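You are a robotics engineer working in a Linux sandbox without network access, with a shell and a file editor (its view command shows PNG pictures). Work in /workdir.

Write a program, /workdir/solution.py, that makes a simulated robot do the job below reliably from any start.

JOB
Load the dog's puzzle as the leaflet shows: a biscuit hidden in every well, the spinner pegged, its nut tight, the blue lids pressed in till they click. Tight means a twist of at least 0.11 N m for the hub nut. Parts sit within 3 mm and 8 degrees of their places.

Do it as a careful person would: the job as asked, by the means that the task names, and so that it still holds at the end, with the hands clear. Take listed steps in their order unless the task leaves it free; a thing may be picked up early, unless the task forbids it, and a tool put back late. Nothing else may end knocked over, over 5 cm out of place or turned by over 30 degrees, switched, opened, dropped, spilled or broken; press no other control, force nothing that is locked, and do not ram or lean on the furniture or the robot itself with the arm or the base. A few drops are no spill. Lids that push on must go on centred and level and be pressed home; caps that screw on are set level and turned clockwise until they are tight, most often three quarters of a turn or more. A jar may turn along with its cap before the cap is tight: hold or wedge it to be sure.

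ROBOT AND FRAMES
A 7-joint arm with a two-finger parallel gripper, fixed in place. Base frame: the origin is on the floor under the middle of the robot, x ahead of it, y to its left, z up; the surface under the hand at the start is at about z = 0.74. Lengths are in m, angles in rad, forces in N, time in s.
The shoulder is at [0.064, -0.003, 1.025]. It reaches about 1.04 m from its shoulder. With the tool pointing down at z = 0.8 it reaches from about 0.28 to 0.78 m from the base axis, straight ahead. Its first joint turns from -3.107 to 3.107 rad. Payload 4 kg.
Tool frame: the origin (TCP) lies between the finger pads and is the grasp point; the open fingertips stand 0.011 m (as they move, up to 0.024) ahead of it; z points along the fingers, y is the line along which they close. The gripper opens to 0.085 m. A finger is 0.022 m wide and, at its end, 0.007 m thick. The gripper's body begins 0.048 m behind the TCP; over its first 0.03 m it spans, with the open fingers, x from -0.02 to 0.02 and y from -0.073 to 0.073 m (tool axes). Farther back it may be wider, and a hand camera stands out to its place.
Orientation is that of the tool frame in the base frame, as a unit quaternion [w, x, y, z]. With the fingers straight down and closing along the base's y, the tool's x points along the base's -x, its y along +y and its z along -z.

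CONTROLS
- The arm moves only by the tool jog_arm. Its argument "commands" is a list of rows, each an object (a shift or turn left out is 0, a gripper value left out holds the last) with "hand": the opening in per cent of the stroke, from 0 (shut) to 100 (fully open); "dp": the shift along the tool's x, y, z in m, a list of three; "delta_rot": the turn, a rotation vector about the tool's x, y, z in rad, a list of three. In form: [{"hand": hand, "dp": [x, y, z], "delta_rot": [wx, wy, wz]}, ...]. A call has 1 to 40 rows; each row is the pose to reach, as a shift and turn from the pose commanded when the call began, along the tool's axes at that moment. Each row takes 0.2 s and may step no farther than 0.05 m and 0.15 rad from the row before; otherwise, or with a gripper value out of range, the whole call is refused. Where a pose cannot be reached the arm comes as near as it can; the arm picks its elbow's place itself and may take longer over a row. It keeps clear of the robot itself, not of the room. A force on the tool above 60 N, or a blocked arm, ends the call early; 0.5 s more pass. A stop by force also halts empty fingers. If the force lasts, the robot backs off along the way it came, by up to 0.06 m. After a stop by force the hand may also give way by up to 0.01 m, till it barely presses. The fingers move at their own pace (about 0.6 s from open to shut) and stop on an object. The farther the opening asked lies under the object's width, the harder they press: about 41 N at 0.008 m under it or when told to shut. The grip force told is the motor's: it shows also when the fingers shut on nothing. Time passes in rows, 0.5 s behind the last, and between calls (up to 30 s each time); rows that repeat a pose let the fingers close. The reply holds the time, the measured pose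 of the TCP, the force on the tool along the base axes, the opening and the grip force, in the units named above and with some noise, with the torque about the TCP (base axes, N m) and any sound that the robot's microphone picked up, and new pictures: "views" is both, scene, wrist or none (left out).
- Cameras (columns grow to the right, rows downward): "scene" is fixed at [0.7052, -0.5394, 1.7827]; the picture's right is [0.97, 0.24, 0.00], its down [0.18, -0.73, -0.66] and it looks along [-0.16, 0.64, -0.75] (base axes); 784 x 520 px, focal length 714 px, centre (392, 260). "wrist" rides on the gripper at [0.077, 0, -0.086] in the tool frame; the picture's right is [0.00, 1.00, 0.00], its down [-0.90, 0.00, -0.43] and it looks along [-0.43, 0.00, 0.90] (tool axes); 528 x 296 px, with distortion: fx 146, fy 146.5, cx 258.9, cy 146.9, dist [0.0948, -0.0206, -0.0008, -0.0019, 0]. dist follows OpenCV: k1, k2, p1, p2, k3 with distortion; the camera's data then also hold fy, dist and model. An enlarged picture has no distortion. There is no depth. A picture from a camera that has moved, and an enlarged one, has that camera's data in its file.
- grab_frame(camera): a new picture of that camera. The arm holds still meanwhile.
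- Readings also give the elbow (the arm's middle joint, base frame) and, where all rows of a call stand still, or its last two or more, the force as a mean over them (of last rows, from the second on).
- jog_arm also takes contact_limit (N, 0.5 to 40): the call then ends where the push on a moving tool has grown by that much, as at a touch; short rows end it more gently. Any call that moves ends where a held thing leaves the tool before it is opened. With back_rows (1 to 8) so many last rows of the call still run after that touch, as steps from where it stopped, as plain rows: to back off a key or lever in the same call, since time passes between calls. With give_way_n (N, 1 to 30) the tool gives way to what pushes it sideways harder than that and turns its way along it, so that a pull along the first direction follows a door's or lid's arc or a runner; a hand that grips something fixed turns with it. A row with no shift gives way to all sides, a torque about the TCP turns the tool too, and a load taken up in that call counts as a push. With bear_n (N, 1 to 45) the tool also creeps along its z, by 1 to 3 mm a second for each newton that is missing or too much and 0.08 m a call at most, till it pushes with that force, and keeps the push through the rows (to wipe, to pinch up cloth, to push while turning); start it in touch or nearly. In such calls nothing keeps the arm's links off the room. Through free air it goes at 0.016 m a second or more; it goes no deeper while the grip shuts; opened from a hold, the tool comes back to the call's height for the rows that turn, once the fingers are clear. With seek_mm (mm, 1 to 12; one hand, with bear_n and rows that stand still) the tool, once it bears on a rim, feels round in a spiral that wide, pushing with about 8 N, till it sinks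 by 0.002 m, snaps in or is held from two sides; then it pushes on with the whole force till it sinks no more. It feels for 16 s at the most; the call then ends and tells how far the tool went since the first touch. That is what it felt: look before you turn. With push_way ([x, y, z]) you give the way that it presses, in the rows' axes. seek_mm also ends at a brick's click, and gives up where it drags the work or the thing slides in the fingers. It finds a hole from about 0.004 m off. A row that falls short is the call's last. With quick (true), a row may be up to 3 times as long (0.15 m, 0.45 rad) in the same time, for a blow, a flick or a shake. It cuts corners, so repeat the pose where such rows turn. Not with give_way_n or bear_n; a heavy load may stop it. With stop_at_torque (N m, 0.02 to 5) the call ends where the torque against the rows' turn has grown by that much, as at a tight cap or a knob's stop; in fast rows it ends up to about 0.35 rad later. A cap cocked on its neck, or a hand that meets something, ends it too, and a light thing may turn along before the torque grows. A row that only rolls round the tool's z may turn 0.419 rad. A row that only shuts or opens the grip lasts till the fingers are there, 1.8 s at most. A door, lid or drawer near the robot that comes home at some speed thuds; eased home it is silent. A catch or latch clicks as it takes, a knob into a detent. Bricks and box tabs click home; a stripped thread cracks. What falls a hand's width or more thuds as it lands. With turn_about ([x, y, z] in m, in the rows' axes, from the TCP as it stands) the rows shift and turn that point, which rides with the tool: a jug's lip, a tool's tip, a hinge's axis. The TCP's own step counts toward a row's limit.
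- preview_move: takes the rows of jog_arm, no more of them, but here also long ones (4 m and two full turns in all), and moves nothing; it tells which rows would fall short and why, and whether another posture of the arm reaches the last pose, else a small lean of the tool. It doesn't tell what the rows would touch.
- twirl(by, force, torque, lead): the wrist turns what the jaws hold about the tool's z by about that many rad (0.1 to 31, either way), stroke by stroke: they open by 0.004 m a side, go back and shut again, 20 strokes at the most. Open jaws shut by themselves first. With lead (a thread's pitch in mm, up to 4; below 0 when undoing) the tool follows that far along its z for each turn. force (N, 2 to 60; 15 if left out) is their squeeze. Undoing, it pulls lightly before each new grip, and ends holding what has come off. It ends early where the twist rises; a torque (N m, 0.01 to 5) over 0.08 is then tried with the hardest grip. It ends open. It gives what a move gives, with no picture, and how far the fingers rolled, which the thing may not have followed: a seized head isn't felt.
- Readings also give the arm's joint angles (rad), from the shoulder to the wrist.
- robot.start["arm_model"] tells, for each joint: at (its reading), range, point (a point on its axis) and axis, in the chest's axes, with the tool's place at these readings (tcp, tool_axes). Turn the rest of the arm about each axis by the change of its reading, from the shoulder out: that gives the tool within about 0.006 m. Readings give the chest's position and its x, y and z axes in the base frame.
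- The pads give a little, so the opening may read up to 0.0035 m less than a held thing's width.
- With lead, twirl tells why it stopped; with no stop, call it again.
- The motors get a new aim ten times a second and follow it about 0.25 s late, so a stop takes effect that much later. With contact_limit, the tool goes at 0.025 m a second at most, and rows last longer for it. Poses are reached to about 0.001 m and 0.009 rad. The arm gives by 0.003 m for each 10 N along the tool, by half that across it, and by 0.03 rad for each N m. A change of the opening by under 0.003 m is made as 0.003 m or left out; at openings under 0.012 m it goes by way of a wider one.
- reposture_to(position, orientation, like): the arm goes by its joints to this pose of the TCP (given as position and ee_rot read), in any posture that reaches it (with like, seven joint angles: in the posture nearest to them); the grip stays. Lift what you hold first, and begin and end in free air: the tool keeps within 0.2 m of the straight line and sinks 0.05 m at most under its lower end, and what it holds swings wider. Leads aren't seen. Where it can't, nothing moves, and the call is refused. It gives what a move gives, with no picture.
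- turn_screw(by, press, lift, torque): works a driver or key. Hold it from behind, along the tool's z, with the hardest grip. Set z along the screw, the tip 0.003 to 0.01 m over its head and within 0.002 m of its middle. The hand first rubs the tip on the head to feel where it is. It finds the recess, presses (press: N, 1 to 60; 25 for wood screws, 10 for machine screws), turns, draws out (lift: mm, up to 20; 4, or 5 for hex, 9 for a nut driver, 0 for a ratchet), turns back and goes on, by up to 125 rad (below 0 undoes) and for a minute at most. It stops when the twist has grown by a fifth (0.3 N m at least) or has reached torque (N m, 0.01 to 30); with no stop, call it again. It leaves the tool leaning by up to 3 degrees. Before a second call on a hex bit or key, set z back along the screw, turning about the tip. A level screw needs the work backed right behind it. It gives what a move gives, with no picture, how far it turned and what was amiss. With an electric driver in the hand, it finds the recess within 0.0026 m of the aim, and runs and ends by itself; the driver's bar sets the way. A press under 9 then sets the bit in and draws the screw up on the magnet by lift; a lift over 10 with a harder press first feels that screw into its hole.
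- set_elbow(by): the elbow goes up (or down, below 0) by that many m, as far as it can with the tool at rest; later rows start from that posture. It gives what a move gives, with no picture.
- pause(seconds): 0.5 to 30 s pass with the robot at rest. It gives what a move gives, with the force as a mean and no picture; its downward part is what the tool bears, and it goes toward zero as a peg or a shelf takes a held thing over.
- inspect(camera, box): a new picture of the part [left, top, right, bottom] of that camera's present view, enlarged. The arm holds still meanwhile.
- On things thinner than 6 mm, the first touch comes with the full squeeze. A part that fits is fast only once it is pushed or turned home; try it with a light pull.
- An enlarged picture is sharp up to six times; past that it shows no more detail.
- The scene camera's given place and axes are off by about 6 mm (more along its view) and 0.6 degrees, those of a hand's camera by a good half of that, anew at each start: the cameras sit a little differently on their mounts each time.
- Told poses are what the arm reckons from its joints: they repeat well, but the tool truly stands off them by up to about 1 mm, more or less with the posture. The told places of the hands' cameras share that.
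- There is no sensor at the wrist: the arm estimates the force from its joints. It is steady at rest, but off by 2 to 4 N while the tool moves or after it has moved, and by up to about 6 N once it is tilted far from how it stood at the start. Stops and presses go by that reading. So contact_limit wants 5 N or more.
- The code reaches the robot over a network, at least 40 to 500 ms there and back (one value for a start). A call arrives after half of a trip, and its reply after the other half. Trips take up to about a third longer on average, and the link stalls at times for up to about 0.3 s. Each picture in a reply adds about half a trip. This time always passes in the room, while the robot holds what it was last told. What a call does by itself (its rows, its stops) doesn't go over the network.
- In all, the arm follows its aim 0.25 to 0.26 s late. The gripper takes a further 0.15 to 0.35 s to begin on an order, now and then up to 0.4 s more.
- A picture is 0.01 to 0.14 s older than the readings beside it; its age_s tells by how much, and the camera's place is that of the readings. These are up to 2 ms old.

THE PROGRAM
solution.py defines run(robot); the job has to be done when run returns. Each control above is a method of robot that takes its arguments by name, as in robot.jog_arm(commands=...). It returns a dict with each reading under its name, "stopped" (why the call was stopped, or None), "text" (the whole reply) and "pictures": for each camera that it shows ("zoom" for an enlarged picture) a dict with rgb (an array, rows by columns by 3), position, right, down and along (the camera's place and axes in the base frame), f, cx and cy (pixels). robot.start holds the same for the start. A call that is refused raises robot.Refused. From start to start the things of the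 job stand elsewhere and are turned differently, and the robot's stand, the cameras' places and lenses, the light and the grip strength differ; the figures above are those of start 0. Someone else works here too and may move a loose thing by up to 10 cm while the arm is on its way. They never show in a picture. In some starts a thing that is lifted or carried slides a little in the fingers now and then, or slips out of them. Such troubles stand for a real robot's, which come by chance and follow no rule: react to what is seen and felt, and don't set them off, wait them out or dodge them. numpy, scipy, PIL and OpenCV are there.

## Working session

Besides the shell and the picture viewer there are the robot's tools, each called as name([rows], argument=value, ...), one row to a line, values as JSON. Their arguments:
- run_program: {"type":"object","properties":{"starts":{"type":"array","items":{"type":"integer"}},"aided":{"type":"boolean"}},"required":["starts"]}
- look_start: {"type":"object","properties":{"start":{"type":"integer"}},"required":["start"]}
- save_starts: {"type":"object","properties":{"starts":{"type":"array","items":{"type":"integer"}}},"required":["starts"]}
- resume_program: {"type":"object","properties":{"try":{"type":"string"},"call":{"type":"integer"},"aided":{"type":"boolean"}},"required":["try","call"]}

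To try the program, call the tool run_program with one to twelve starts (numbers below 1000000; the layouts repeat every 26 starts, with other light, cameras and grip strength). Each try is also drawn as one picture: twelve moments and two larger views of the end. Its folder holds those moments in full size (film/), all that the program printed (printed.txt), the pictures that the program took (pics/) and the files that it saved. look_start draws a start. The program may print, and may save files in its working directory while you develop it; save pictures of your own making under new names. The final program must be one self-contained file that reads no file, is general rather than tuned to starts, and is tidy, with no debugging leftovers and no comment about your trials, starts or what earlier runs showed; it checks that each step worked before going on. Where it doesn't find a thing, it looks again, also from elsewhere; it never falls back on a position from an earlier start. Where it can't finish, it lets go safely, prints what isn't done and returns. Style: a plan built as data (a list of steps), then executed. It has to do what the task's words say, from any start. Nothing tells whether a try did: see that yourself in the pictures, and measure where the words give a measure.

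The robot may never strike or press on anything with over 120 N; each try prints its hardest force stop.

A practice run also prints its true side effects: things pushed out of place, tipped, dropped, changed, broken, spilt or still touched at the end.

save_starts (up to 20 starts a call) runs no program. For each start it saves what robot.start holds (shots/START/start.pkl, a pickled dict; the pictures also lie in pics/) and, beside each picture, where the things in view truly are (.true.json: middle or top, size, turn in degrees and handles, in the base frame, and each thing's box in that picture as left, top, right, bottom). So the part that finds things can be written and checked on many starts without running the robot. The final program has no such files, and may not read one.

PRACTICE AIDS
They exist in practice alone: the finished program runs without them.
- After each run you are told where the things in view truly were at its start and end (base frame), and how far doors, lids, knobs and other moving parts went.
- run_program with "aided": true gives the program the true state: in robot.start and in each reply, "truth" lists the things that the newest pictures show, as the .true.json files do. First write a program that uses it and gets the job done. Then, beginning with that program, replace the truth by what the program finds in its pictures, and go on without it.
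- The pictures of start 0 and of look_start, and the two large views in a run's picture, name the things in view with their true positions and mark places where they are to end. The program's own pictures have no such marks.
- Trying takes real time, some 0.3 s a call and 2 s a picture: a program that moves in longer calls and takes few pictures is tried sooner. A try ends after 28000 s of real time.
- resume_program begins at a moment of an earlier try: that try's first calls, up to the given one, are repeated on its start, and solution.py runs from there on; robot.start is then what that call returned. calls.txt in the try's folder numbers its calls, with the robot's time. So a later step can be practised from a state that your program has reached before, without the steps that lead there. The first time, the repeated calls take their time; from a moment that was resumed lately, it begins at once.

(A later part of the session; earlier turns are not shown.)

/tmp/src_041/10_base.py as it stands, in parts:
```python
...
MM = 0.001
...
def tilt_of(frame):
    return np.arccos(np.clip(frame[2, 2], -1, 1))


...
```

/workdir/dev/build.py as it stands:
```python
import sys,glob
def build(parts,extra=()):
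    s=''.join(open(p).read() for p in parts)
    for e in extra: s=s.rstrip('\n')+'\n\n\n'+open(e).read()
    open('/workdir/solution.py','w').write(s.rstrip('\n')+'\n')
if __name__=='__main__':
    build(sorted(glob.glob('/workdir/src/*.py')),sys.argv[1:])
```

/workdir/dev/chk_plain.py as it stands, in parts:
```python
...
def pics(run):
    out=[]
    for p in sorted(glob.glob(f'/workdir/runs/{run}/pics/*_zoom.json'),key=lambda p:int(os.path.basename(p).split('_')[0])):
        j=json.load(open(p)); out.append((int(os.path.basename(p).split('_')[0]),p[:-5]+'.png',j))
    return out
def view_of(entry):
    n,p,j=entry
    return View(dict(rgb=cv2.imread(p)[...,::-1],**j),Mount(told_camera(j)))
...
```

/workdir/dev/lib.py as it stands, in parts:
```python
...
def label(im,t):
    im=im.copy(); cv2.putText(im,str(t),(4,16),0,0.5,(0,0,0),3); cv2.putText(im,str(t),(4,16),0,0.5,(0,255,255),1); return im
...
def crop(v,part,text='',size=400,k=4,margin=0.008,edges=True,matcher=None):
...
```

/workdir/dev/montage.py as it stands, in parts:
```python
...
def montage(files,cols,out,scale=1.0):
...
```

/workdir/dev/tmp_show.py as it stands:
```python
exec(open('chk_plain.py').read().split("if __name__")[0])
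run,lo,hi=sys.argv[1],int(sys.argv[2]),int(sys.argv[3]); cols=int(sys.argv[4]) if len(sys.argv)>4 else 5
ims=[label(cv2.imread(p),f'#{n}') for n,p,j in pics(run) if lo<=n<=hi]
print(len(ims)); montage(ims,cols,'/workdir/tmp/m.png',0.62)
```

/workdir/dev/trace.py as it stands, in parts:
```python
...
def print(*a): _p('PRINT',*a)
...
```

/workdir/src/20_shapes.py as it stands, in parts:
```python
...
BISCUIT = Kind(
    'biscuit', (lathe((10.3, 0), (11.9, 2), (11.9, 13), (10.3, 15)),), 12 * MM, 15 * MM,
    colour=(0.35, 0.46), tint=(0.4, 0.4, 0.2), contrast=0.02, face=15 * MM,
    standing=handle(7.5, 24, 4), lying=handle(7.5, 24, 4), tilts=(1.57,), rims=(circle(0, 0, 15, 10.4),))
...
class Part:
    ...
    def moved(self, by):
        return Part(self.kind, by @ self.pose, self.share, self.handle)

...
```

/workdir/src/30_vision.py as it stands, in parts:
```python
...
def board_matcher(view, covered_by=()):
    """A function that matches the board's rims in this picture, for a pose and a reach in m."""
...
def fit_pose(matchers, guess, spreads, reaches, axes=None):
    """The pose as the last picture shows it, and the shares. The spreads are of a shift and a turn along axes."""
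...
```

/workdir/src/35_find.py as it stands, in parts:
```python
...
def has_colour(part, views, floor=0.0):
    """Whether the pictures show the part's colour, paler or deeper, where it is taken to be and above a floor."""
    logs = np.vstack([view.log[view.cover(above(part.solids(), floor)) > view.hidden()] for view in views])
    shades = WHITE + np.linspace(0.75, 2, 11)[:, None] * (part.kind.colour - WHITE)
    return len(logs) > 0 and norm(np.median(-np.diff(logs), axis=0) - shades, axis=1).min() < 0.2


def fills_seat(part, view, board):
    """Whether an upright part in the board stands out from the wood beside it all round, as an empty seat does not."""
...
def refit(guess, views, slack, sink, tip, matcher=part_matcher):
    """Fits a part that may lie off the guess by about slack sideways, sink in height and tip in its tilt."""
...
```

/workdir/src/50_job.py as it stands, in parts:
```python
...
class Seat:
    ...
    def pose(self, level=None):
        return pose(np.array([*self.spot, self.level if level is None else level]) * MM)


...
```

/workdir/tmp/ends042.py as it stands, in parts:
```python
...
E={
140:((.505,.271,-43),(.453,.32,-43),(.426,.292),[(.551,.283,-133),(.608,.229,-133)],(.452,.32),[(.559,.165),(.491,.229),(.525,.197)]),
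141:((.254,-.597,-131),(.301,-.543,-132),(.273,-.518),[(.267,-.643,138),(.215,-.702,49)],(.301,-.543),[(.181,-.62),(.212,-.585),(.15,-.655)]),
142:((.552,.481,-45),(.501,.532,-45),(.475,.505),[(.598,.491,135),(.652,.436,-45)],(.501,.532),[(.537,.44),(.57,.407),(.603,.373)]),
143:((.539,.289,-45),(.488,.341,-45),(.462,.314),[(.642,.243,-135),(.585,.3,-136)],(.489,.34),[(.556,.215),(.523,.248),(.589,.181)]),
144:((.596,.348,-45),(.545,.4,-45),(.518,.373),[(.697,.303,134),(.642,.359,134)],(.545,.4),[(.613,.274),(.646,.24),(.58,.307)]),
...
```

View /workdir/tmp/m.png

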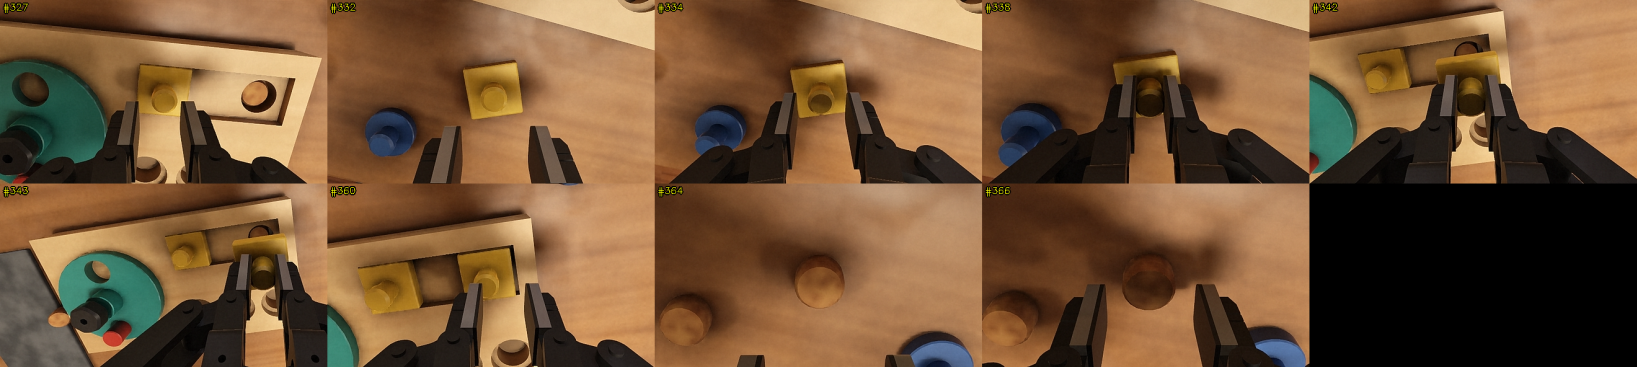

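```bash
cd /workdir && grep -h "see_seated -> <slider" runs/040_*/trace.txt runs/03[0-9]_*/trace.txt 2>/dev/null | sed 's/.*<slider \[//; s/\].*\] / /; s/>.*//' | awk '{printf "%s,%s(%s) ", $1,$2,$NF} END{print ""}' | fold -w 200; echo; grep -n -A14 "slide_home" runs/040_start104/trace.txt | cut -c1-190 | head -50
```

```text
25.3,38.5(0.98) 104.9,39.6(1.00) 24.8,40.3(0.88) 105.3,40.1(0.62) 25.5,40.(0.97) 104.8,40.5(0.95) 25.8,40.3(0.96) 103.6,39.9(0.84) 25.6,40.(0.91) 105.2,40.1(0.86) 25.3,39.9(0.99) 105.4,40.4(0.75) 25.6
,39.8(0.95) 103.2,39.7(0.97) 25.1,39.9(0.59) 102.6,40.2(0.83) 25.5,40.1(0.93) 105.6,40.1(0.93) 25.,40.3(0.58) 105.5,40.1(0.84) 25.,40.7(0.96) 104.8,40.4(0.91) 25.3,40.5(0.76) 105.1,39.9(0.95) 25.2,39.
7(0.97) 105.,39.8(0.73) 25.3,40.4(0.60) 105.2,39.9(0.83) 25.4,39.7(0.98) 104.5,39.6(0.97) 25.5,40.2(0.64) 104.9,39.2(0.83) 25.6,40.2(0.87) 104.8,39.9(0.90) 25.1,40.2(0.57) 25.1,40.2(0.57) 104.9,39.8(0
.99) 25.9,40.3(0.97) 105.2,40.1(1.00) 25.7,40.6(0.64) 105.3,39.9(0.77) 26.4,40.1(0.95) 104.9,40.8(0.97) 25.7,40.(0.94) 105.4,40.(0.95) 25.4,40.2(0.90) 104.7,40.7(0.82) 25.4,40.5(0.81) 105.3,40.3(0.71)
 25.6,39.9(0) 105.3,40.3(0) 25.6,40.4(0) 105.5,40.4(0) 25.6,40.1(0) 105.9,40.5(0) 25.2,39.9(0) 105.4,39.8(0) 25.2,39.7(0) 105.1,40.4(0) 25.,40.4(0) 105.2,40.4(0) 24.9,38.9(0) 104.9,39.5(0) 24.7,40.(0)
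 105.,39.7(0) 25.5,40.3(0) 104.8,42.5(0) 24.9,39.5(0) 104.6,39.8(0) 24.7,39.7(0) 104.8,39.9(0) 26.3,39.1(0) 104.2,40.(0) 25.6,39.7(0) 102.6,40.3(0) 25.6,39.9(0) 105.4,39.4(0) 25.2,40.1(0) 105.,39.8(0)
 25.6,39.6(0) 103.8,40.(0) 25.7,39.8(0) 104.2,39.7(0) 25.,39.9(0) 105.1,40.(0) 25.2,40.8(0) 105.2,39.8(0) 25.,39.3(0) 105.2,40.9(0) 24.8,39.8(0) 105.,40.(0) 25.2,40.(0) 105.1,39.6(0) 25.1,40.(0) 105.3
,40.1(0) 25.4,40.(118) 104.5,40.(118) 25.4,40.(118) 104.5,40.(118) 25.7,39.9(0) 104.8,39.9(0) 25.7,39.8(0) 105.,40.(0) 25.3,40.4(0) 104.2,39.8(0) 25.5,40.6(0) 104.9,39.9(0) 24.8,39.3(0) 104.9,40.2(0) 
24.7,39.5(0) 105.3,39.5(0) 26.2,40.8(0) 104.7,40.3(0) 25.7,39.4(0) 104.8,40.1(0) 25.3,39.8(0) 105.4,39.9(0) 

207:  slide_home slider@(25.5, 40) t=547 call=247
208-    #74 see_seated
209-  see_seated -> <slider [25.3 38.5 -6.5] [ 0.   0.4 90.1] 0.98> 
210-place slider@(104.5, 40) t=555 call=253
211-  choose -> <slider [354.1 384.2 739.7] [-0. -0. 63.] 0.70>
212-  pick <slider [354.1 384.2 739.7] [-0. -0. 63.] 0.70> [437.9 426.  767.9] [ -0.   -0.  139.9] t=555 call=253
213-    #75 examine
214-    adopt <slider [354.1 383.5 739.3] [ 0.  -0.  63.3] 1.00> 
215-    #76 pick
216-    adopt <slider [354.1 383.5 740. ] [ 0.  -0.  63.3] 0.95> 
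217-    lower True off [ 0.2  0.  -0. ] [0.3 0.  0.1] part 
218-    #77 pick
219-  held [-0.2  0.3 39.4] [-0.2  0.  -3.4] gap 0.0175 lean 0.0
220-  set_in slider@(104.5, 40) t=573 call=264
221-      #78 measure_held
--
231:  slide_home slider@(104.5, 40) t=591 call=281
232-    #80 see_seated
233-  see_seated -> <slider [104.9  39.6  -8.2] [-0.1  0.  -0. ] 1.00> 
234-place biscuit@(18, -40) t=599 call=287
235-  choose -> <biscuit [411.6 284.3 738.5] [0. 0. 0.] 0.58>
236-  pick <biscuit [411.6 284.3 738.5] [0. 0. 0.] 0.58> [555.6 431.5 774.9] [ -0.   -0.  139.9] t=599 call=287
237-    #81 examine
238-    adopt <biscuit [411.7 284.  740.8] [0. 0. 0.] 0.89> 
239-    #82 pick
240-    adopt <biscuit [411.6 283.9 740.2] [ 0. -0.  0.] 0.87> 
241-    lower True off [ 0.4 -0.2 -0.5] [ 0.1 -0.1 -0.2] part 
242-    #83 pick
243-  held [-0.3  0.3 28.1] [-0.1  0.2 40.2] gap 0.0236 lean 0.0
244-  set_in biscuit@(18, -40) t=617 call=298
245-      #84 measure_held
```

```bash
cd /workdir/dev && cat > tmp_sl.py <<'EOF'
exec(open('chk_plain.py').read().split("if __name__")[0])
exec(open('/workdir/tmp/ends042.py').read().split("if __name__")[0])
for s,e in E.items():
    b=e[0]; a=np.radians(b[2]); R=np.array([[np.cos(a),np.sin(a)],[-np.sin(a),np.cos(a)]])
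    xs=sorted((R@(np.array(p[:2])-b[:2])*1000)[0] for p in e[3])
    print(s,'short by',round(xs[0]-25.5,1),round(104.5-xs[1],1))
EOF
python tmp_sl.py
```

```text
140 short by -0.0 0.5
141 short by 0.7 -0.3
142 short by -0.0 2.0
143 short by -0.8 -0.9
144 short by -0.8 1.3
145 short by -0.0 -0.2
146 short by -0.6 -0.4
147 short by -0.8 0.6
148 short by 0.2 -0.8
149 short by -0.6 1.0
150 short by -0.1 1.1
151 short by -0.6 -0.6
```

```bash
cd /workdir && for f in $(grep -l "see_seated -> <slider \[10[23]\." runs/040_*/trace.txt runs/03[0-9]_*/trace.txt); do echo == $f; grep -B16 -m1 "see_seated -> <slider \[10[23]\." $f | cut -c1-200; done
```

```text
== runs/040_start105/trace.txt
      peck [0. 0.] [112.6 -40.3  -3.8] [ -0.2   0.1 109.8] F [-1.4  0.6 -0.6]
    feel_in -> True
  set_in -> True
  ! 484 jog_arm {'bear_n': 15} F [-6.5, 0.1, 15.7] gap 0.0172   
  ! 485 jog_arm {'bear_n': 25} F [-8.8, -0.7, 21.8] gap 0.0172   heard: snap
    #116 shares [0.944]
  fit_board [-0.2 -0.  -0. ] [-0.   0.  -0.1]
  #117 see_seated
see_seated -> <peg [-71.8 -37.4 -14.6] [-0.1  0.1  0. ] 1.00> 
    #118 shares [0.993]
  fit_board [0.  0.2 0. ] [-0.   0.   0.1]
  #119 see_seated
see_seated -> <slider [25.8 40.3 -8.6] [ 0.1  0.  89.7] 0.96> 
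    #120 shares [0.993]
  fit_board [ 0.3 -0.2  0. ] [-0.   0.  -0.1]
  #121 see_seated
see_seated -> <slider [103.6  39.9  -4.7] [-0.1 -0.   0.6] 0.84> 
== runs/040_start107/trace.txt
    #83 pick
  held [-13.    0.2  40. ] [  1.5 -20.1  -9.5] gap 0.0172 lean 0.35
  set_in slider@(104.5, 40) t=787 call=293
      #84 measure_held
      slide [ 0.2 -0.1 -0.3] [ 0.1  0.4 -0.1] 0.87
    measure_held -> True [-12.7   0.3  40.1] [  1.5 -20.1  -9.8] 0.9 
      #85 shares [0.942]
    fit_board [ 0.1 -0.   0. ] [0.  0.  0.1]
      peck [-4.  0.] [101.1  40.9  -1.1] [-0.1 -0.2 90.1] F [-1.1 -0.6  2.8]
      peck [-4.37  0.34] [100.8  41.4  -1.2] [-0.2 -0.2 90.1] F [-1.7 -1.   4. ]
      peck [-3.94 -0.7 ] [100.6  39.4  -3.6] [-0.1 -0.2 90.1] F [ 0.3 -0.4  0.7]
    feel_in -> True
    ! 316 jog_arm {'bear_n': 10} F [-2.7, -1.5, 6.1] gap 0.0172 [100.5  39.7  -8.9] [-0.  -0.4 90. ]  
  set_in -> True
  slide_home slider@(104.5, 40) t=823 call=316
    #86 see_seated
  see_seated -> <slider [103.2  39.7  -6.3] [0.  0.1 0.1] 0.97> 
== runs/033_start19/trace.txt
      peck [0. 0.] [111.9 -40.1  -1.3] [ 0.3  0.1 30. ] F [ 0.6 -2.1  4.4]
      peck [-0.37  0.34] [111.8 -40.6  -4.7] [ 0.2  0.  29.8] F [-0.4 -0.6 -0.7]
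    feel_in -> True
  set_in -> True
  ! 542 jog_arm {'bear_n': 15} F [-3.7, -2.0, 10.8] gap 0.0176   heard: snap
    #125 shares [1.]
  fit_board [ 0.1 -0.1 -0. ] [0.  0.  0.1]
  #126 see_seated
see_seated -> <peg [-71.7 -37.7 -14.6] [-0.1  0.1 -0. ] 0.98> true-est [ 0.1  0.5 -1.9] tilt 0
    #127 shares [0.98]
  fit_board [0.1 0.2 0. ] [ 0.  0. -0.]
  #128 see_seated
see_seated -> <slider [25.6 39.7 -3.5] [ 0.  -0.  -0.1] 0.88> true-est [-0.3 -0.7 -4.1] tilt 0
    #129 shares [1.]
  fit_board [-0.2 -0.5  0. ] [ 0.  0. -0.]
  #130 see_seated
see_seated -> <slider [102.6  40.3  -7.5] [ 0.  -0.  90.1] 0.80> true-est [-0.6 -0.6  0. ] tilt 0
== runs/033_start21/trace.txt
    adopt <slider [ 455.8 -217.   739.8] [ -0.   -0.  -32.5] 0.94> true-est [ 1.2 -0.  -0.3] tilt 0
    lower True off [ 0.1  0.1 -0.1] [ 0.2 -0.1 -0.1] part 
    #82 pick
  held [-0.3  0.3 39.6] [-0.2  0.1 -7.3] gap 0.0176 lean 0.0
  set_in slider@(104.5, 40) t=743 call=387
      #83 measure_held
      slide [-0.4  0.  -0.3] [0.1 1.1 0.2] 0.91
    measure_held -> True [-0.5  0.4 39.8] [-0.2  0.1 -7.7] 0.92 true-est [ 1.2  0.3 -0.2] tilt 0
      #84 shares [0.857]
    fit_board [-0.1 -0.3  0. ] [-0.  0. -0.]
      peck [-4.  0.] [100.6  39.7  -3.8] [ 0.2  0.1 89.9] F [ 0.5 -1.4 -0.7]
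    feel_in -> True
    ! 398 jog_arm {'bear_n': 10} F [-4.7, 1.5, 10.1] gap 0.0176 [100.6  40.   -8. ] [ 0.3 -0.  89.8]  
  set_in -> True
  slide_home slider@(104.5, 40) t=757 call=398
    #85 see_seated
  see_seated -> <slider [103.8  40.   -6.9] [0.2 0.  0.1] 1.00> true-est [-0.   0.2 -0.2] tilt 0
```

```bash
cd /workdir/dev && python tmp_show.py 042_start140 410 505 6
```

```text
37
```

View /workdir/tmp/m.png

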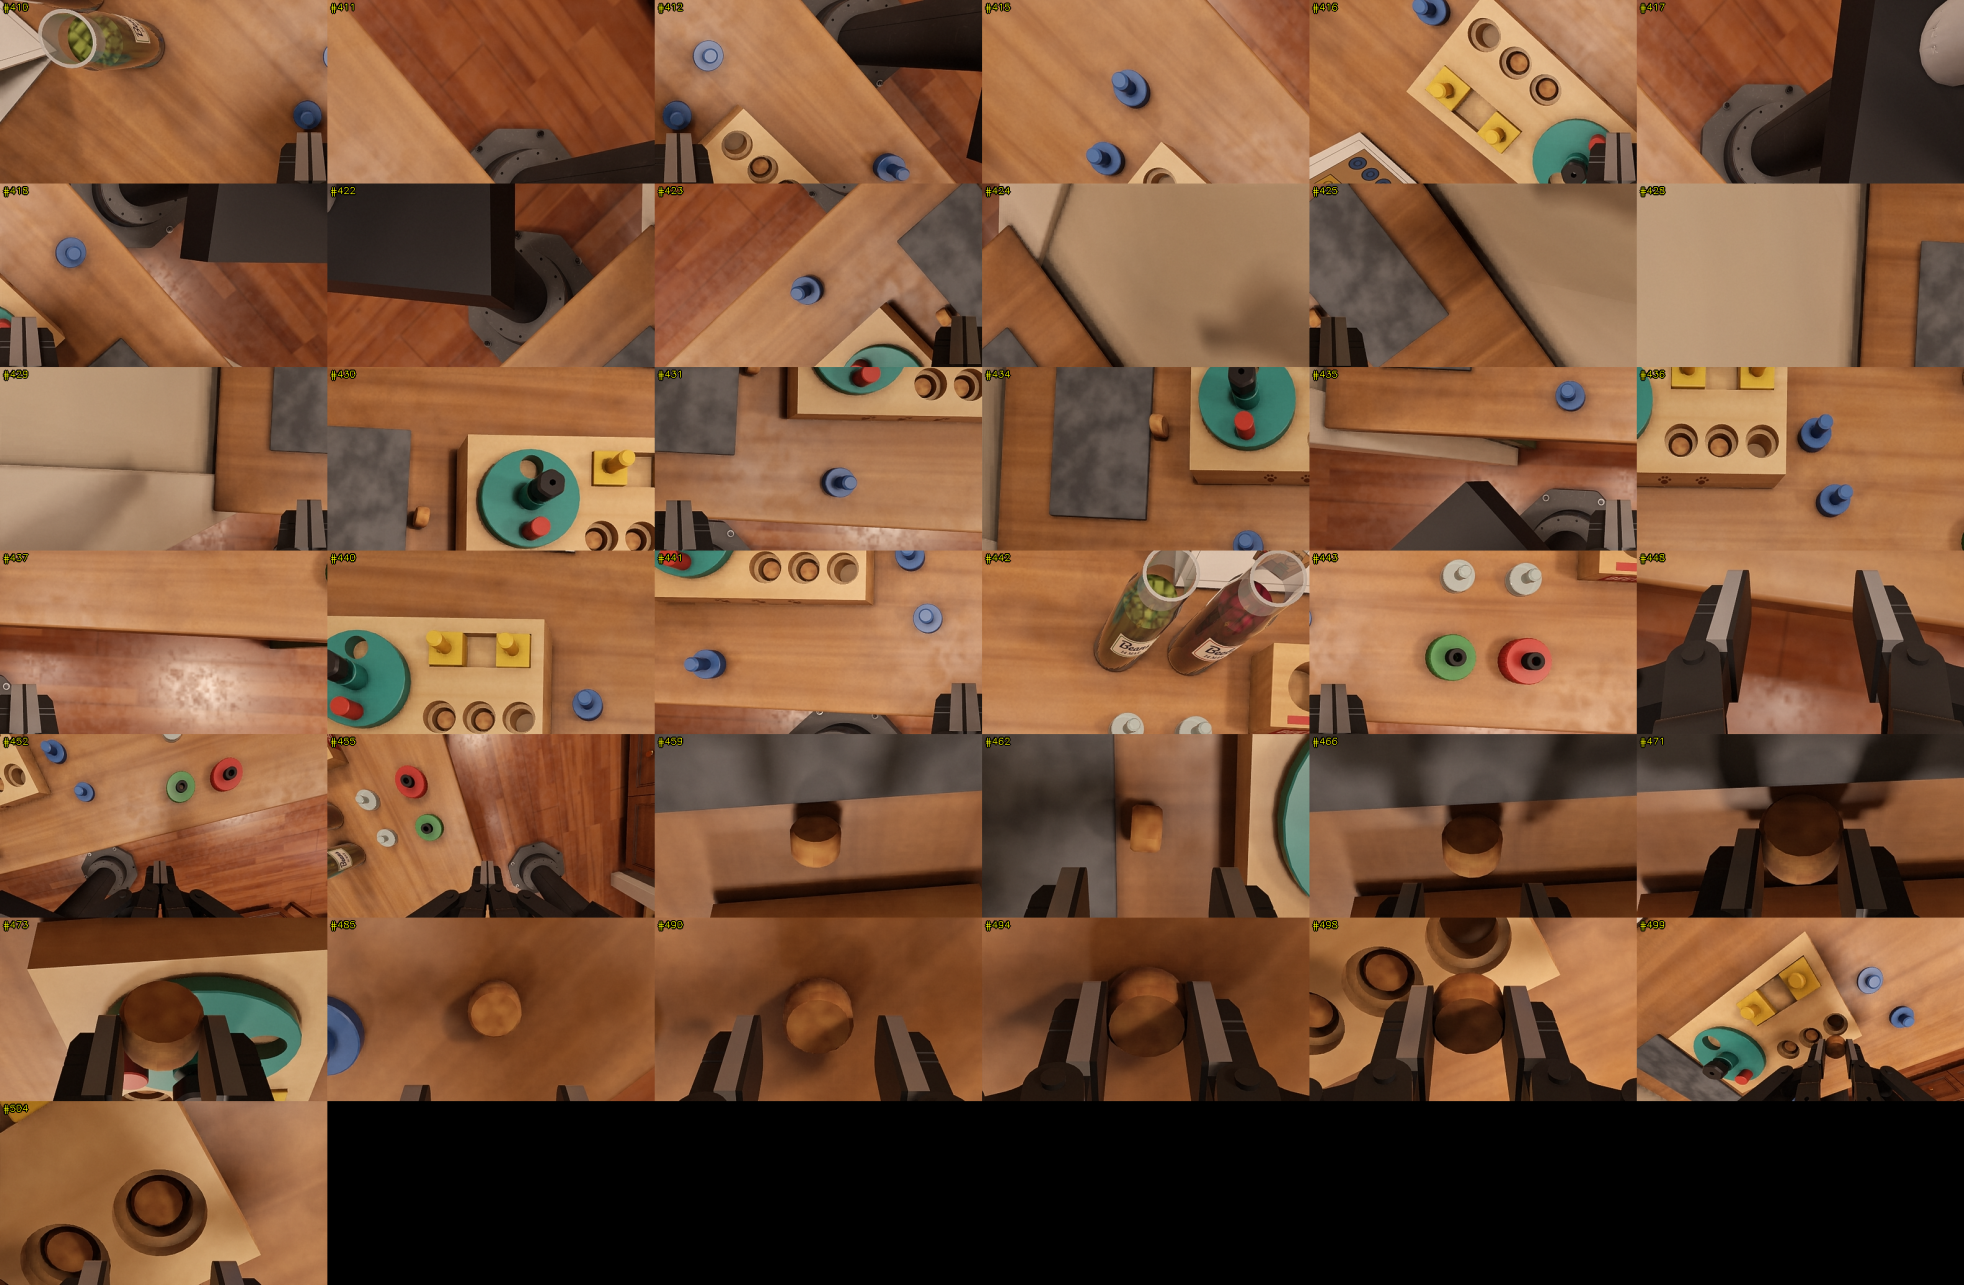

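```bash
cd /workdir/dev && cat > tmp_show2.py <<'EOF'
exec(open('chk_plain.py').read().split("if __name__")[0])
ims=[]
for a in sys.argv[2:]:
    run,lo,hi=a.split(':'); ims+=[label(cv2.imread(p),f'{run[-3:]} #{n}') for n,p,j in pics(run) if int(lo)<=n<=int(hi)]
print(len(ims)); montage(ims,int(sys.argv[1]),'/workdir/tmp/m.png',0.55)
EOF
python tmp_show2.py 6 042_start142:175:222 042_start146:462:507
```

```text
23
```

View /workdir/tmp/m.png

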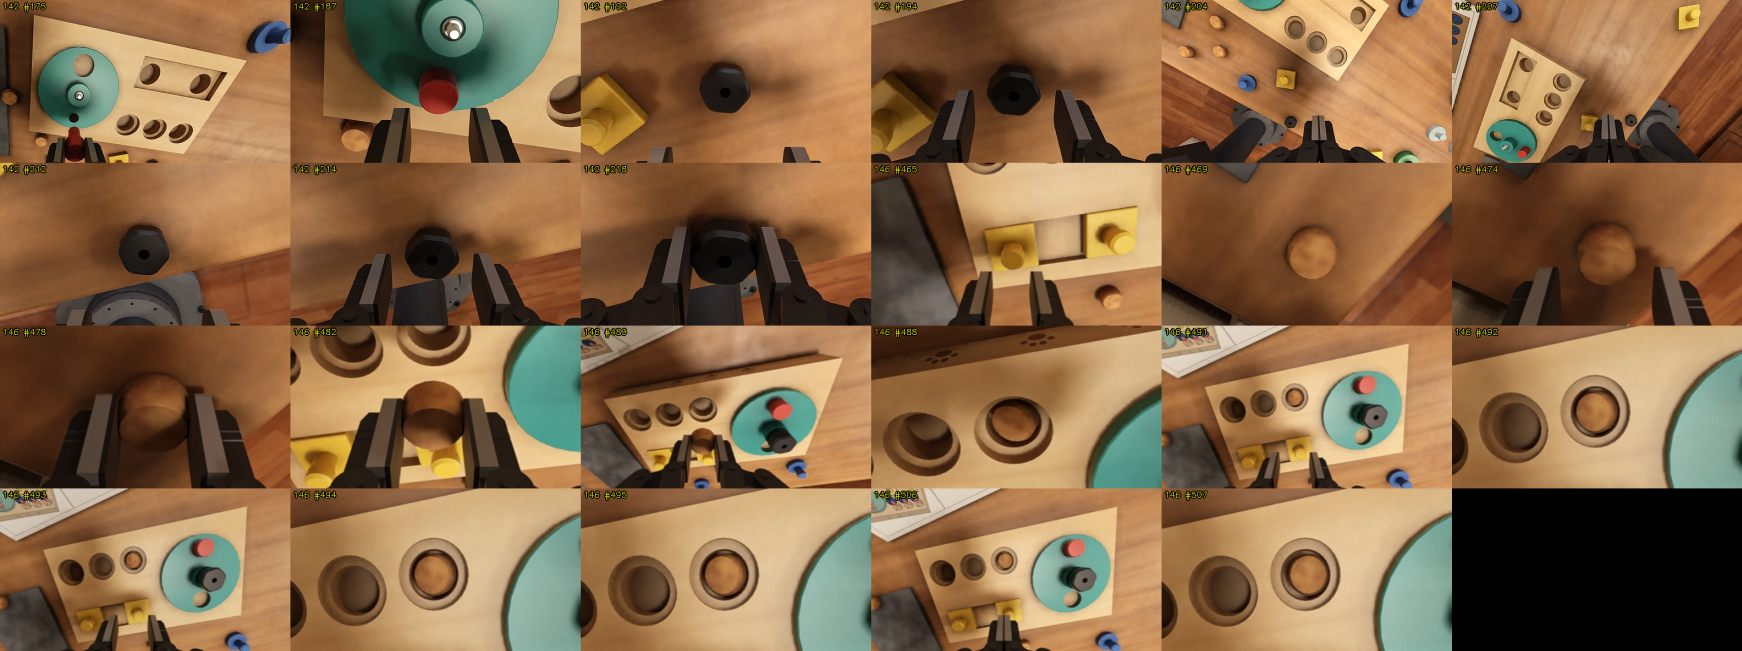

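```bash
cd /workdir && cat dev/mkres.py; grep -n "^place slider@(104\|^place slider@(25" runs/040_start{104,107,110,112}/trace.txt
```

```text
# python dev/mkres.py RUN CALL [LAST_STEP_WORDS] [extra hook files] : practice program that goes on from a snapshot
import sys,pickle,subprocess,glob
run,call=sys.argv[1],int(sys.argv[2]); last=sys.argv[3] if len(sys.argv)>3 else ''
snaps=pickle.load(open(glob.glob(f'/workdir/runs/{run}*')[0]+'/snaps.pkl','rb'))
st=[s for s in snaps if s['call']<=call][-1]; print('resume at call',st['call'],st['what'])
st=repr(st).replace('np.float64','float')
open('/tmp/exp_state.py','w').write(f'_ST={st}\n_LAST={last!r}\n'+'''
def run(robot):
    robot.start=dict(robot.pause(seconds=0.5),pictures=robot.grab_frame(camera='wrist')['pictures'])
    job,plan,S=Job(robot),make_plan(),_ST; K={k.name:k for k in KINDS}
    part=lambda t:Part(K[t[0]],np.array(t[1]),t[2],Handle(*t[3]))
    seats={(s.arguments[0].kind.name,s.arguments[0].spot):s.arguments[0] for s in plan if s.arguments}
    job.room=r=Room(np.array(S['board'])); r.place,r.home=np.array(S['place']),np.array(S['home']); job.arm.mount.frame=np.array(S['mount']); r.near_edge=S.get('near_edge',-0.33)
    r.slabs=[Slab(np.array(a),b,c) for a,b,c in S['slabs']]; r.jars=[tuple(j) for j in S['jars']]; r.loose=[part(p) for p in S['loose']]
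    r.seated={seats[s]:part(p) for s,p in S['seated']}; r.free=[(np.array(a),b) for a,b in S['free']]
    job.held=part(S['held']) if S['held'] else None; job.grip_gap=S['grip_gap']; job.room.ruled_out=[part(p) for p in S['ruled_out']]; job.missing=[part(p) for p in S['missing']]
    job.strays={K[n] for n in S['strays']}; job.clicks_before={seats[s]:n for s,n in S['clicks_before']}; job.surveys=S['surveys']; job.arm.clicks=S['clicks']; job.arm.aim=np.array(S['aim'])
    while plan[0].what!=S['what']: plan.pop(0)
    while plan and carry_out(job,plan[0],(*MISHAPS,robot.Refused)):
        if _LAST and _LAST in plan.pop(0).what: print('stopped as asked'); return
        elif not _LAST: plan.pop(0)
    print('left',len(plan))
''')
subprocess.run(['python','/workdir/dev/build.py','/tmp/exp_state.py','/workdir/dev/trace.py',*sys.argv[4:]])
runs/040_start104/trace.txt:187:place slider@(25.5, 40) t=515 call=226
runs/040_start104/trace.txt:210:place slider@(104.5, 40) t=555 call=253
runs/040_start107/trace.txt:203:place slider@(25.5, 40) t=703 call=253
runs/040_start107/trace.txt:226:place slider@(104.5, 40) t=760 call=282
runs/040_start110/trace.txt:199:place slider@(25.5, 40) t=679 call=255
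runs/040_start110/trace.txt:223:place slider@(104.5, 40) t=742 call=290
runs/040_start112/trace.txt:191:place slider@(25.5, 40) t=600 call=252
runs/040_start112/trace.txt:214:place slider@(104.5, 40) t=647 call=280
runs/040_start112/trace.txt:378:place slider@(25.5, 40) t=1033 call=501
runs/040_start112/trace.txt:401:place slider@(25.5, 40) t=1116 call=548
```

```bash
cd /workdir/dev && cat > tmp_a.py <<'EOF'
exec(open('chk_plain.py').read().split("if __name__")[0])
P={n:(n,p,j) for n,p,j in pics('042_start146')}
guess=pose((.534,.32,.7737),(0,0,np.radians(131)))
ims=[]
for nb,nv in ((483,488),(491,492),(493,494),(506,507)):
    vb=view_of(P[nb]); v=view_of(P[nv])
    board,sh=fit_pose([board_matcher(vb)],guess,(0.005,0.005,1e-5,1e-5,1e-5,0.05),np.array([8,6,4,2,1,1])*MM)
    home=Part(BISCUIT,board@pose(np.array([18,-40,-24])*MM))
    for slack in (1.5,4):
        f=refit(home,[v],slack*MM,2*MM,0.02,top_matcher); q=f.moved(inv(board))
        print(nv,slack,'board',sh.round(2),'share',round(f.share,2),(q.pose[:3,3]/MM).round(1),'tilt',round(tilt_of(q.pose),3),has_colour(f,[v]),fills_seat(f,v,board))
        ims.append(crop(v,f,f'{nv} {slack}',300,matcher=top_matcher))
montage(ims,4,'/workdir/tmp/m.png',1)
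EOF
python tmp_a.py; grep -h "see_seated -> <biscuit" ../runs/040_*/trace.txt | sed 's/.*<biscuit \[//; s/\].*\] / /; s/>.*//' | awk '{print $NF}' | sort | uniq -c | tr '\n' ' '; echo; grep -h "see_seated -> <biscuit" ../runs/040_*/trace.txt | sed 's/.*<biscuit \[//; s/\].*//' | awk '{print $3}' | sort -n | tr '\n' ' '; grep -c "see_seated -> None" ../runs/040_*/trace.txt; cat t_well6.py | head -60
```

```text
488 1.5 board [0.23] share 0.29 [ 17.  -39.4 -24. ] tilt 0.003 True True
488 4 board [0.23] share 0.52 [ 15.  -38.2 -22.5] tilt 0.006 True True
492 1.5 board [0.29] share 0.71 [ 18.  -39.6 -23.9] tilt 0.001 True True
492 4 board [0.29] share 0.71 [ 18.  -39.6 -23.8] tilt 0.0 True True
494 1.5 board [0.29] share 0.74 [ 18.  -39.6 -23.8] tilt 0.001 True True
494 4 board [0.29] share 0.74 [ 18.  -39.5 -23.8] tilt 0.0 True True
507 1.5 board [0.3] share 0.97 [ 15.4 -39.3 -21.4] tilt 0.003 True True
507 4 board [0.3] share 1.0 [ 15.3 -39.2 -21.2] tilt 0.001 True True
      1 0.81       1 0.84       3 0.87       6 0.90      12 0.94      15 0.97      49 1.00 
-24.8 -24.7 -24.6 -24.6 -24.6 -24.6 -24.6 -24.6 -24.6 -24.6 -24.6 -24.5 -24.5 -24.5 -24.5 -24.4 -24.4 -24.4 -24.4 -24.4 -24.4 -24.4 -24.4 -24.4 -24.3 -24.3 -24.3 -24.3 -24.3 -24.2 -24.1 -24.1 -24.1 -24.1 -24.1 -24. -24. -24. -24. -24. -24. -24. -23.9 -23.9 -23.9 -23.9 -23.9 -23.9 -23.9 -23.9 -23.9 -23.8 -23.8 -23.8 -23.6 -23.6 -23.6 -23.6 -23.6 -23.5 -23.4 -23.4 -16.9 -16.8 -16.7 -16.6 -16.5 -16.5 -16.4 -16.4 -16.4 -16.4 -16.4 -16.2 -16.2 -16.2 -16.2 -16.1 -16. -16. -16. -15.9 -15.9 -15.8 -15.8 -15.7 -15.5 ../runs/040_start104/trace.txt:0
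../runs/040_start105/trace.txt:0
../runs/040_start106/trace.txt:0
../runs/040_start107/trace.txt:0
../runs/040_start108/trace.txt:0
../runs/040_start109/trace.txt:0
../runs/040_start110/trace.txt:0
../runs/040_start111/trace.txt:0
../runs/040_start112/trace.txt:2
../runs/040_start113/trace.txt:0
../runs/040_start121/trace.txt:0
../runs/040_start129/trace.txt:1
exec(open('/workdir/dev/lib.py').read())
import re,collections
res=collections.Counter()
def m_(tag,v,b,w,kind,lev,name):
    r=fills_seat(Part(kind,b@pose(np.array([*w,lev])*MM)),v,b); res[tag,bool(r)]+=1
    if tag=='slider' and not r: print(name,w,v.camera()[:3,3]-b[:3,3])
cases=pickle.load(open('/workdir/tmp/wells.pkl','rb'))
for n,c in enumerate(cases):
    v=unpack(c['l'],Mount(c['mount'])); b=c['l']['board']
    m_('edge' if c['near'] and n!=33 else 'empty',v,b,c['w'],BISCUIT,c['lev'],n)
    if c['w'] in TRACK_WELLS: m_('no slider',v,b,c['w'],SLIDER,-8,n)
for r in sorted(glob.glob('/workdir/runs/03[345]_*')+glob.glob('/workdir/runs/02[0-7]_*')):
    if not os.path.exists(r+'/log.pkl'): continue
    d=pickle.load(open(r+'/log.pkl','rb')); m=Mount(d['mount']); name=os.path.basename(r)
    for i,k,x,y in re.findall(r'#(\d+) see_seated\n *see_seated -> <(biscuit|slider|blue lid) \[ *(\S+) +(\S+)',open(r+'/trace.txt').read()):
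        l=d['log'][int(i)]; v=unpack(l,m); b=l['board']
        w=min(SPINNER_WELLS+TRACK_WELLS+LID_WELLS,key=lambda w:norm(np.array(w)-(float(x),float(y))))
        if k=='blue lid': m_('lid'+name[:3],v,b,w,LID,-8,name); continue
        if k=='biscuit': m_('flat',v,b,w,BISCUIT,-16 if w in SPINNER_WELLS else -24,name)
        if w in TRACK_WELLS: m_('slider' if k=='slider' and name!='034_start52' else 'no slider',v,b,w,SLIDER,-8,name)
print(res)
```

View /workdir/tmp/m.png

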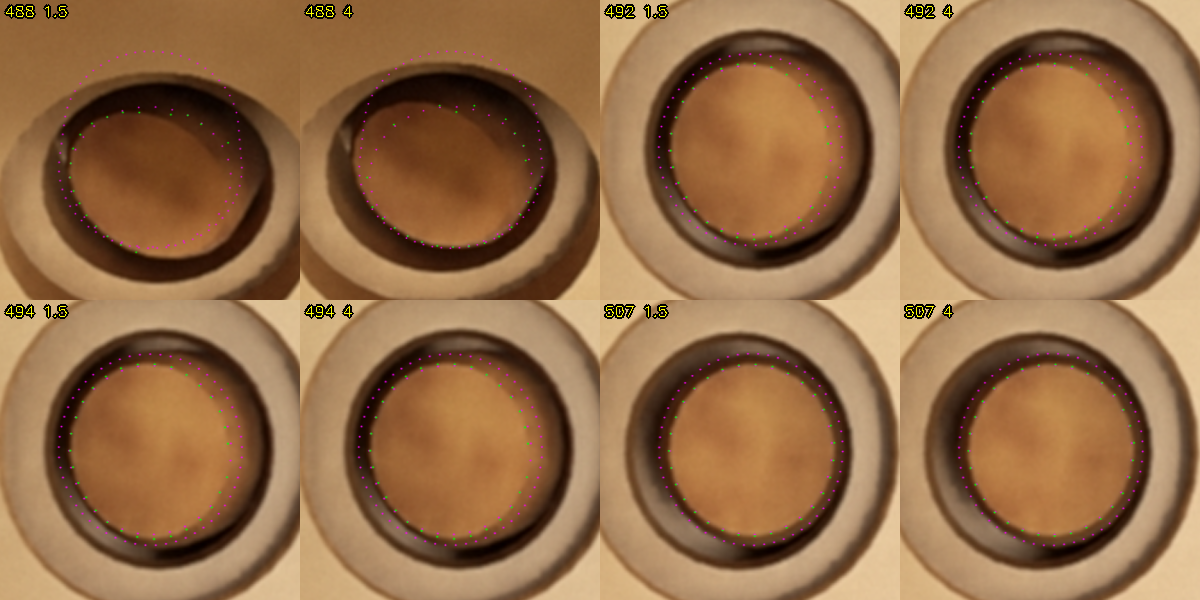

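```bash
cd /workdir && grep -h "see_seated -> <biscuit" runs/03[3-9]_*/trace.txt runs/040_*/trace.txt | sed 's/>[^>]*$//' | awk '{print $NF}' | sort | uniq -c | tr '\n' ' '; echo; grep -B3 "see_seated -> <biscuit.* 0\.\(7[0-9]\|8[0-4]\)>" runs/03[3-9]_*/trace.txt runs/040_*/trace.txt | cut -c1-170; cd dev; python tmp_show2.py 6 042_start144:538:600 042_start149:438:488
```

```text
      1 0.81       4 0.84       8 0.87      21 0.90      42 0.94      45 0.97     126 1.00 
runs/033_start19/trace.txt-    lower True off [ 0.4 -0.9  0.3] [ 0.1  0.1 -0. ] part [24.7 40.6 -1.2] [ 0.1  0.  30. ]
runs/033_start19/trace.txt-  set_in -> True
runs/033_start19/trace.txt-    #71 see_seated
runs/033_start19/trace.txt:  see_seated -> <biscuit [ 25.1  41.  -24.1] [-0.3 -0.  -0. ] 0.84> true-est [-0.7  0.5 -1.4] tilt 0
--
runs/034_start52/trace.txt-    lower True off [-0.2 -0.2  0.1] [-0.   0.1 -0.1] part [112.2 -39.9  -1.2] [  -0.1   -0.1 -149.9]
runs/034_start52/trace.txt-  set_in -> True
runs/034_start52/trace.txt-    #461 see_seated
runs/034_start52/trace.txt:  see_seated -> <biscuit [112.  -40.3 -23.5] [ 0.4  0.1 -0. ] 0.84> true-est [-0.4  0.2 -1.3] tilt 0
--
runs/035_start80/trace.txt-    lower True off [-0.6  0.1  0.2] [ 0.  -0.  -0.1] part [104.   40.4  -0.9] [  0.  -0. -10.]
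runs/035_start80/trace.txt-  set_in -> True
runs/035_start80/trace.txt-    #115 see_seated
runs/035_start80/trace.txt:  see_seated -> <biscuit [106.5  39.4 -25.8] [-0.  0.  0.] 0.84> true-est [ 1.3 -0.2  1.3] tilt 0
--
runs/040_start104/trace.txt-    lower True off [0.4 0.1 0.3] [-0.1 -0.2 -0. ] part [ 64.8 -40.3  -1.2] [  -0.     0.3 -150. ]
runs/040_start104/trace.txt-  set_in -> True
runs/040_start104/trace.txt-    #107 see_seated
runs/040_start104/trace.txt:  see_seated -> <biscuit [ 63.9 -40.8 -23.5] [0.3 0.1 0. ] 0.84> 
--
runs/040_start129/trace.txt-    lower True off [0.3 0.3 0. ] [-0.1  0.1 -0.2] part [-37.3   0.3  -1.1] [  -0.1    0.1 -149.8]
runs/040_start129/trace.txt-  set_in -> True
runs/040_start129/trace.txt-    #41 see_seated
runs/040_start129/trace.txt:  see_seated -> <biscuit [-38.4   0.  -16.1] [-0.  -0.4 -0. ] 0.81> 
30
```

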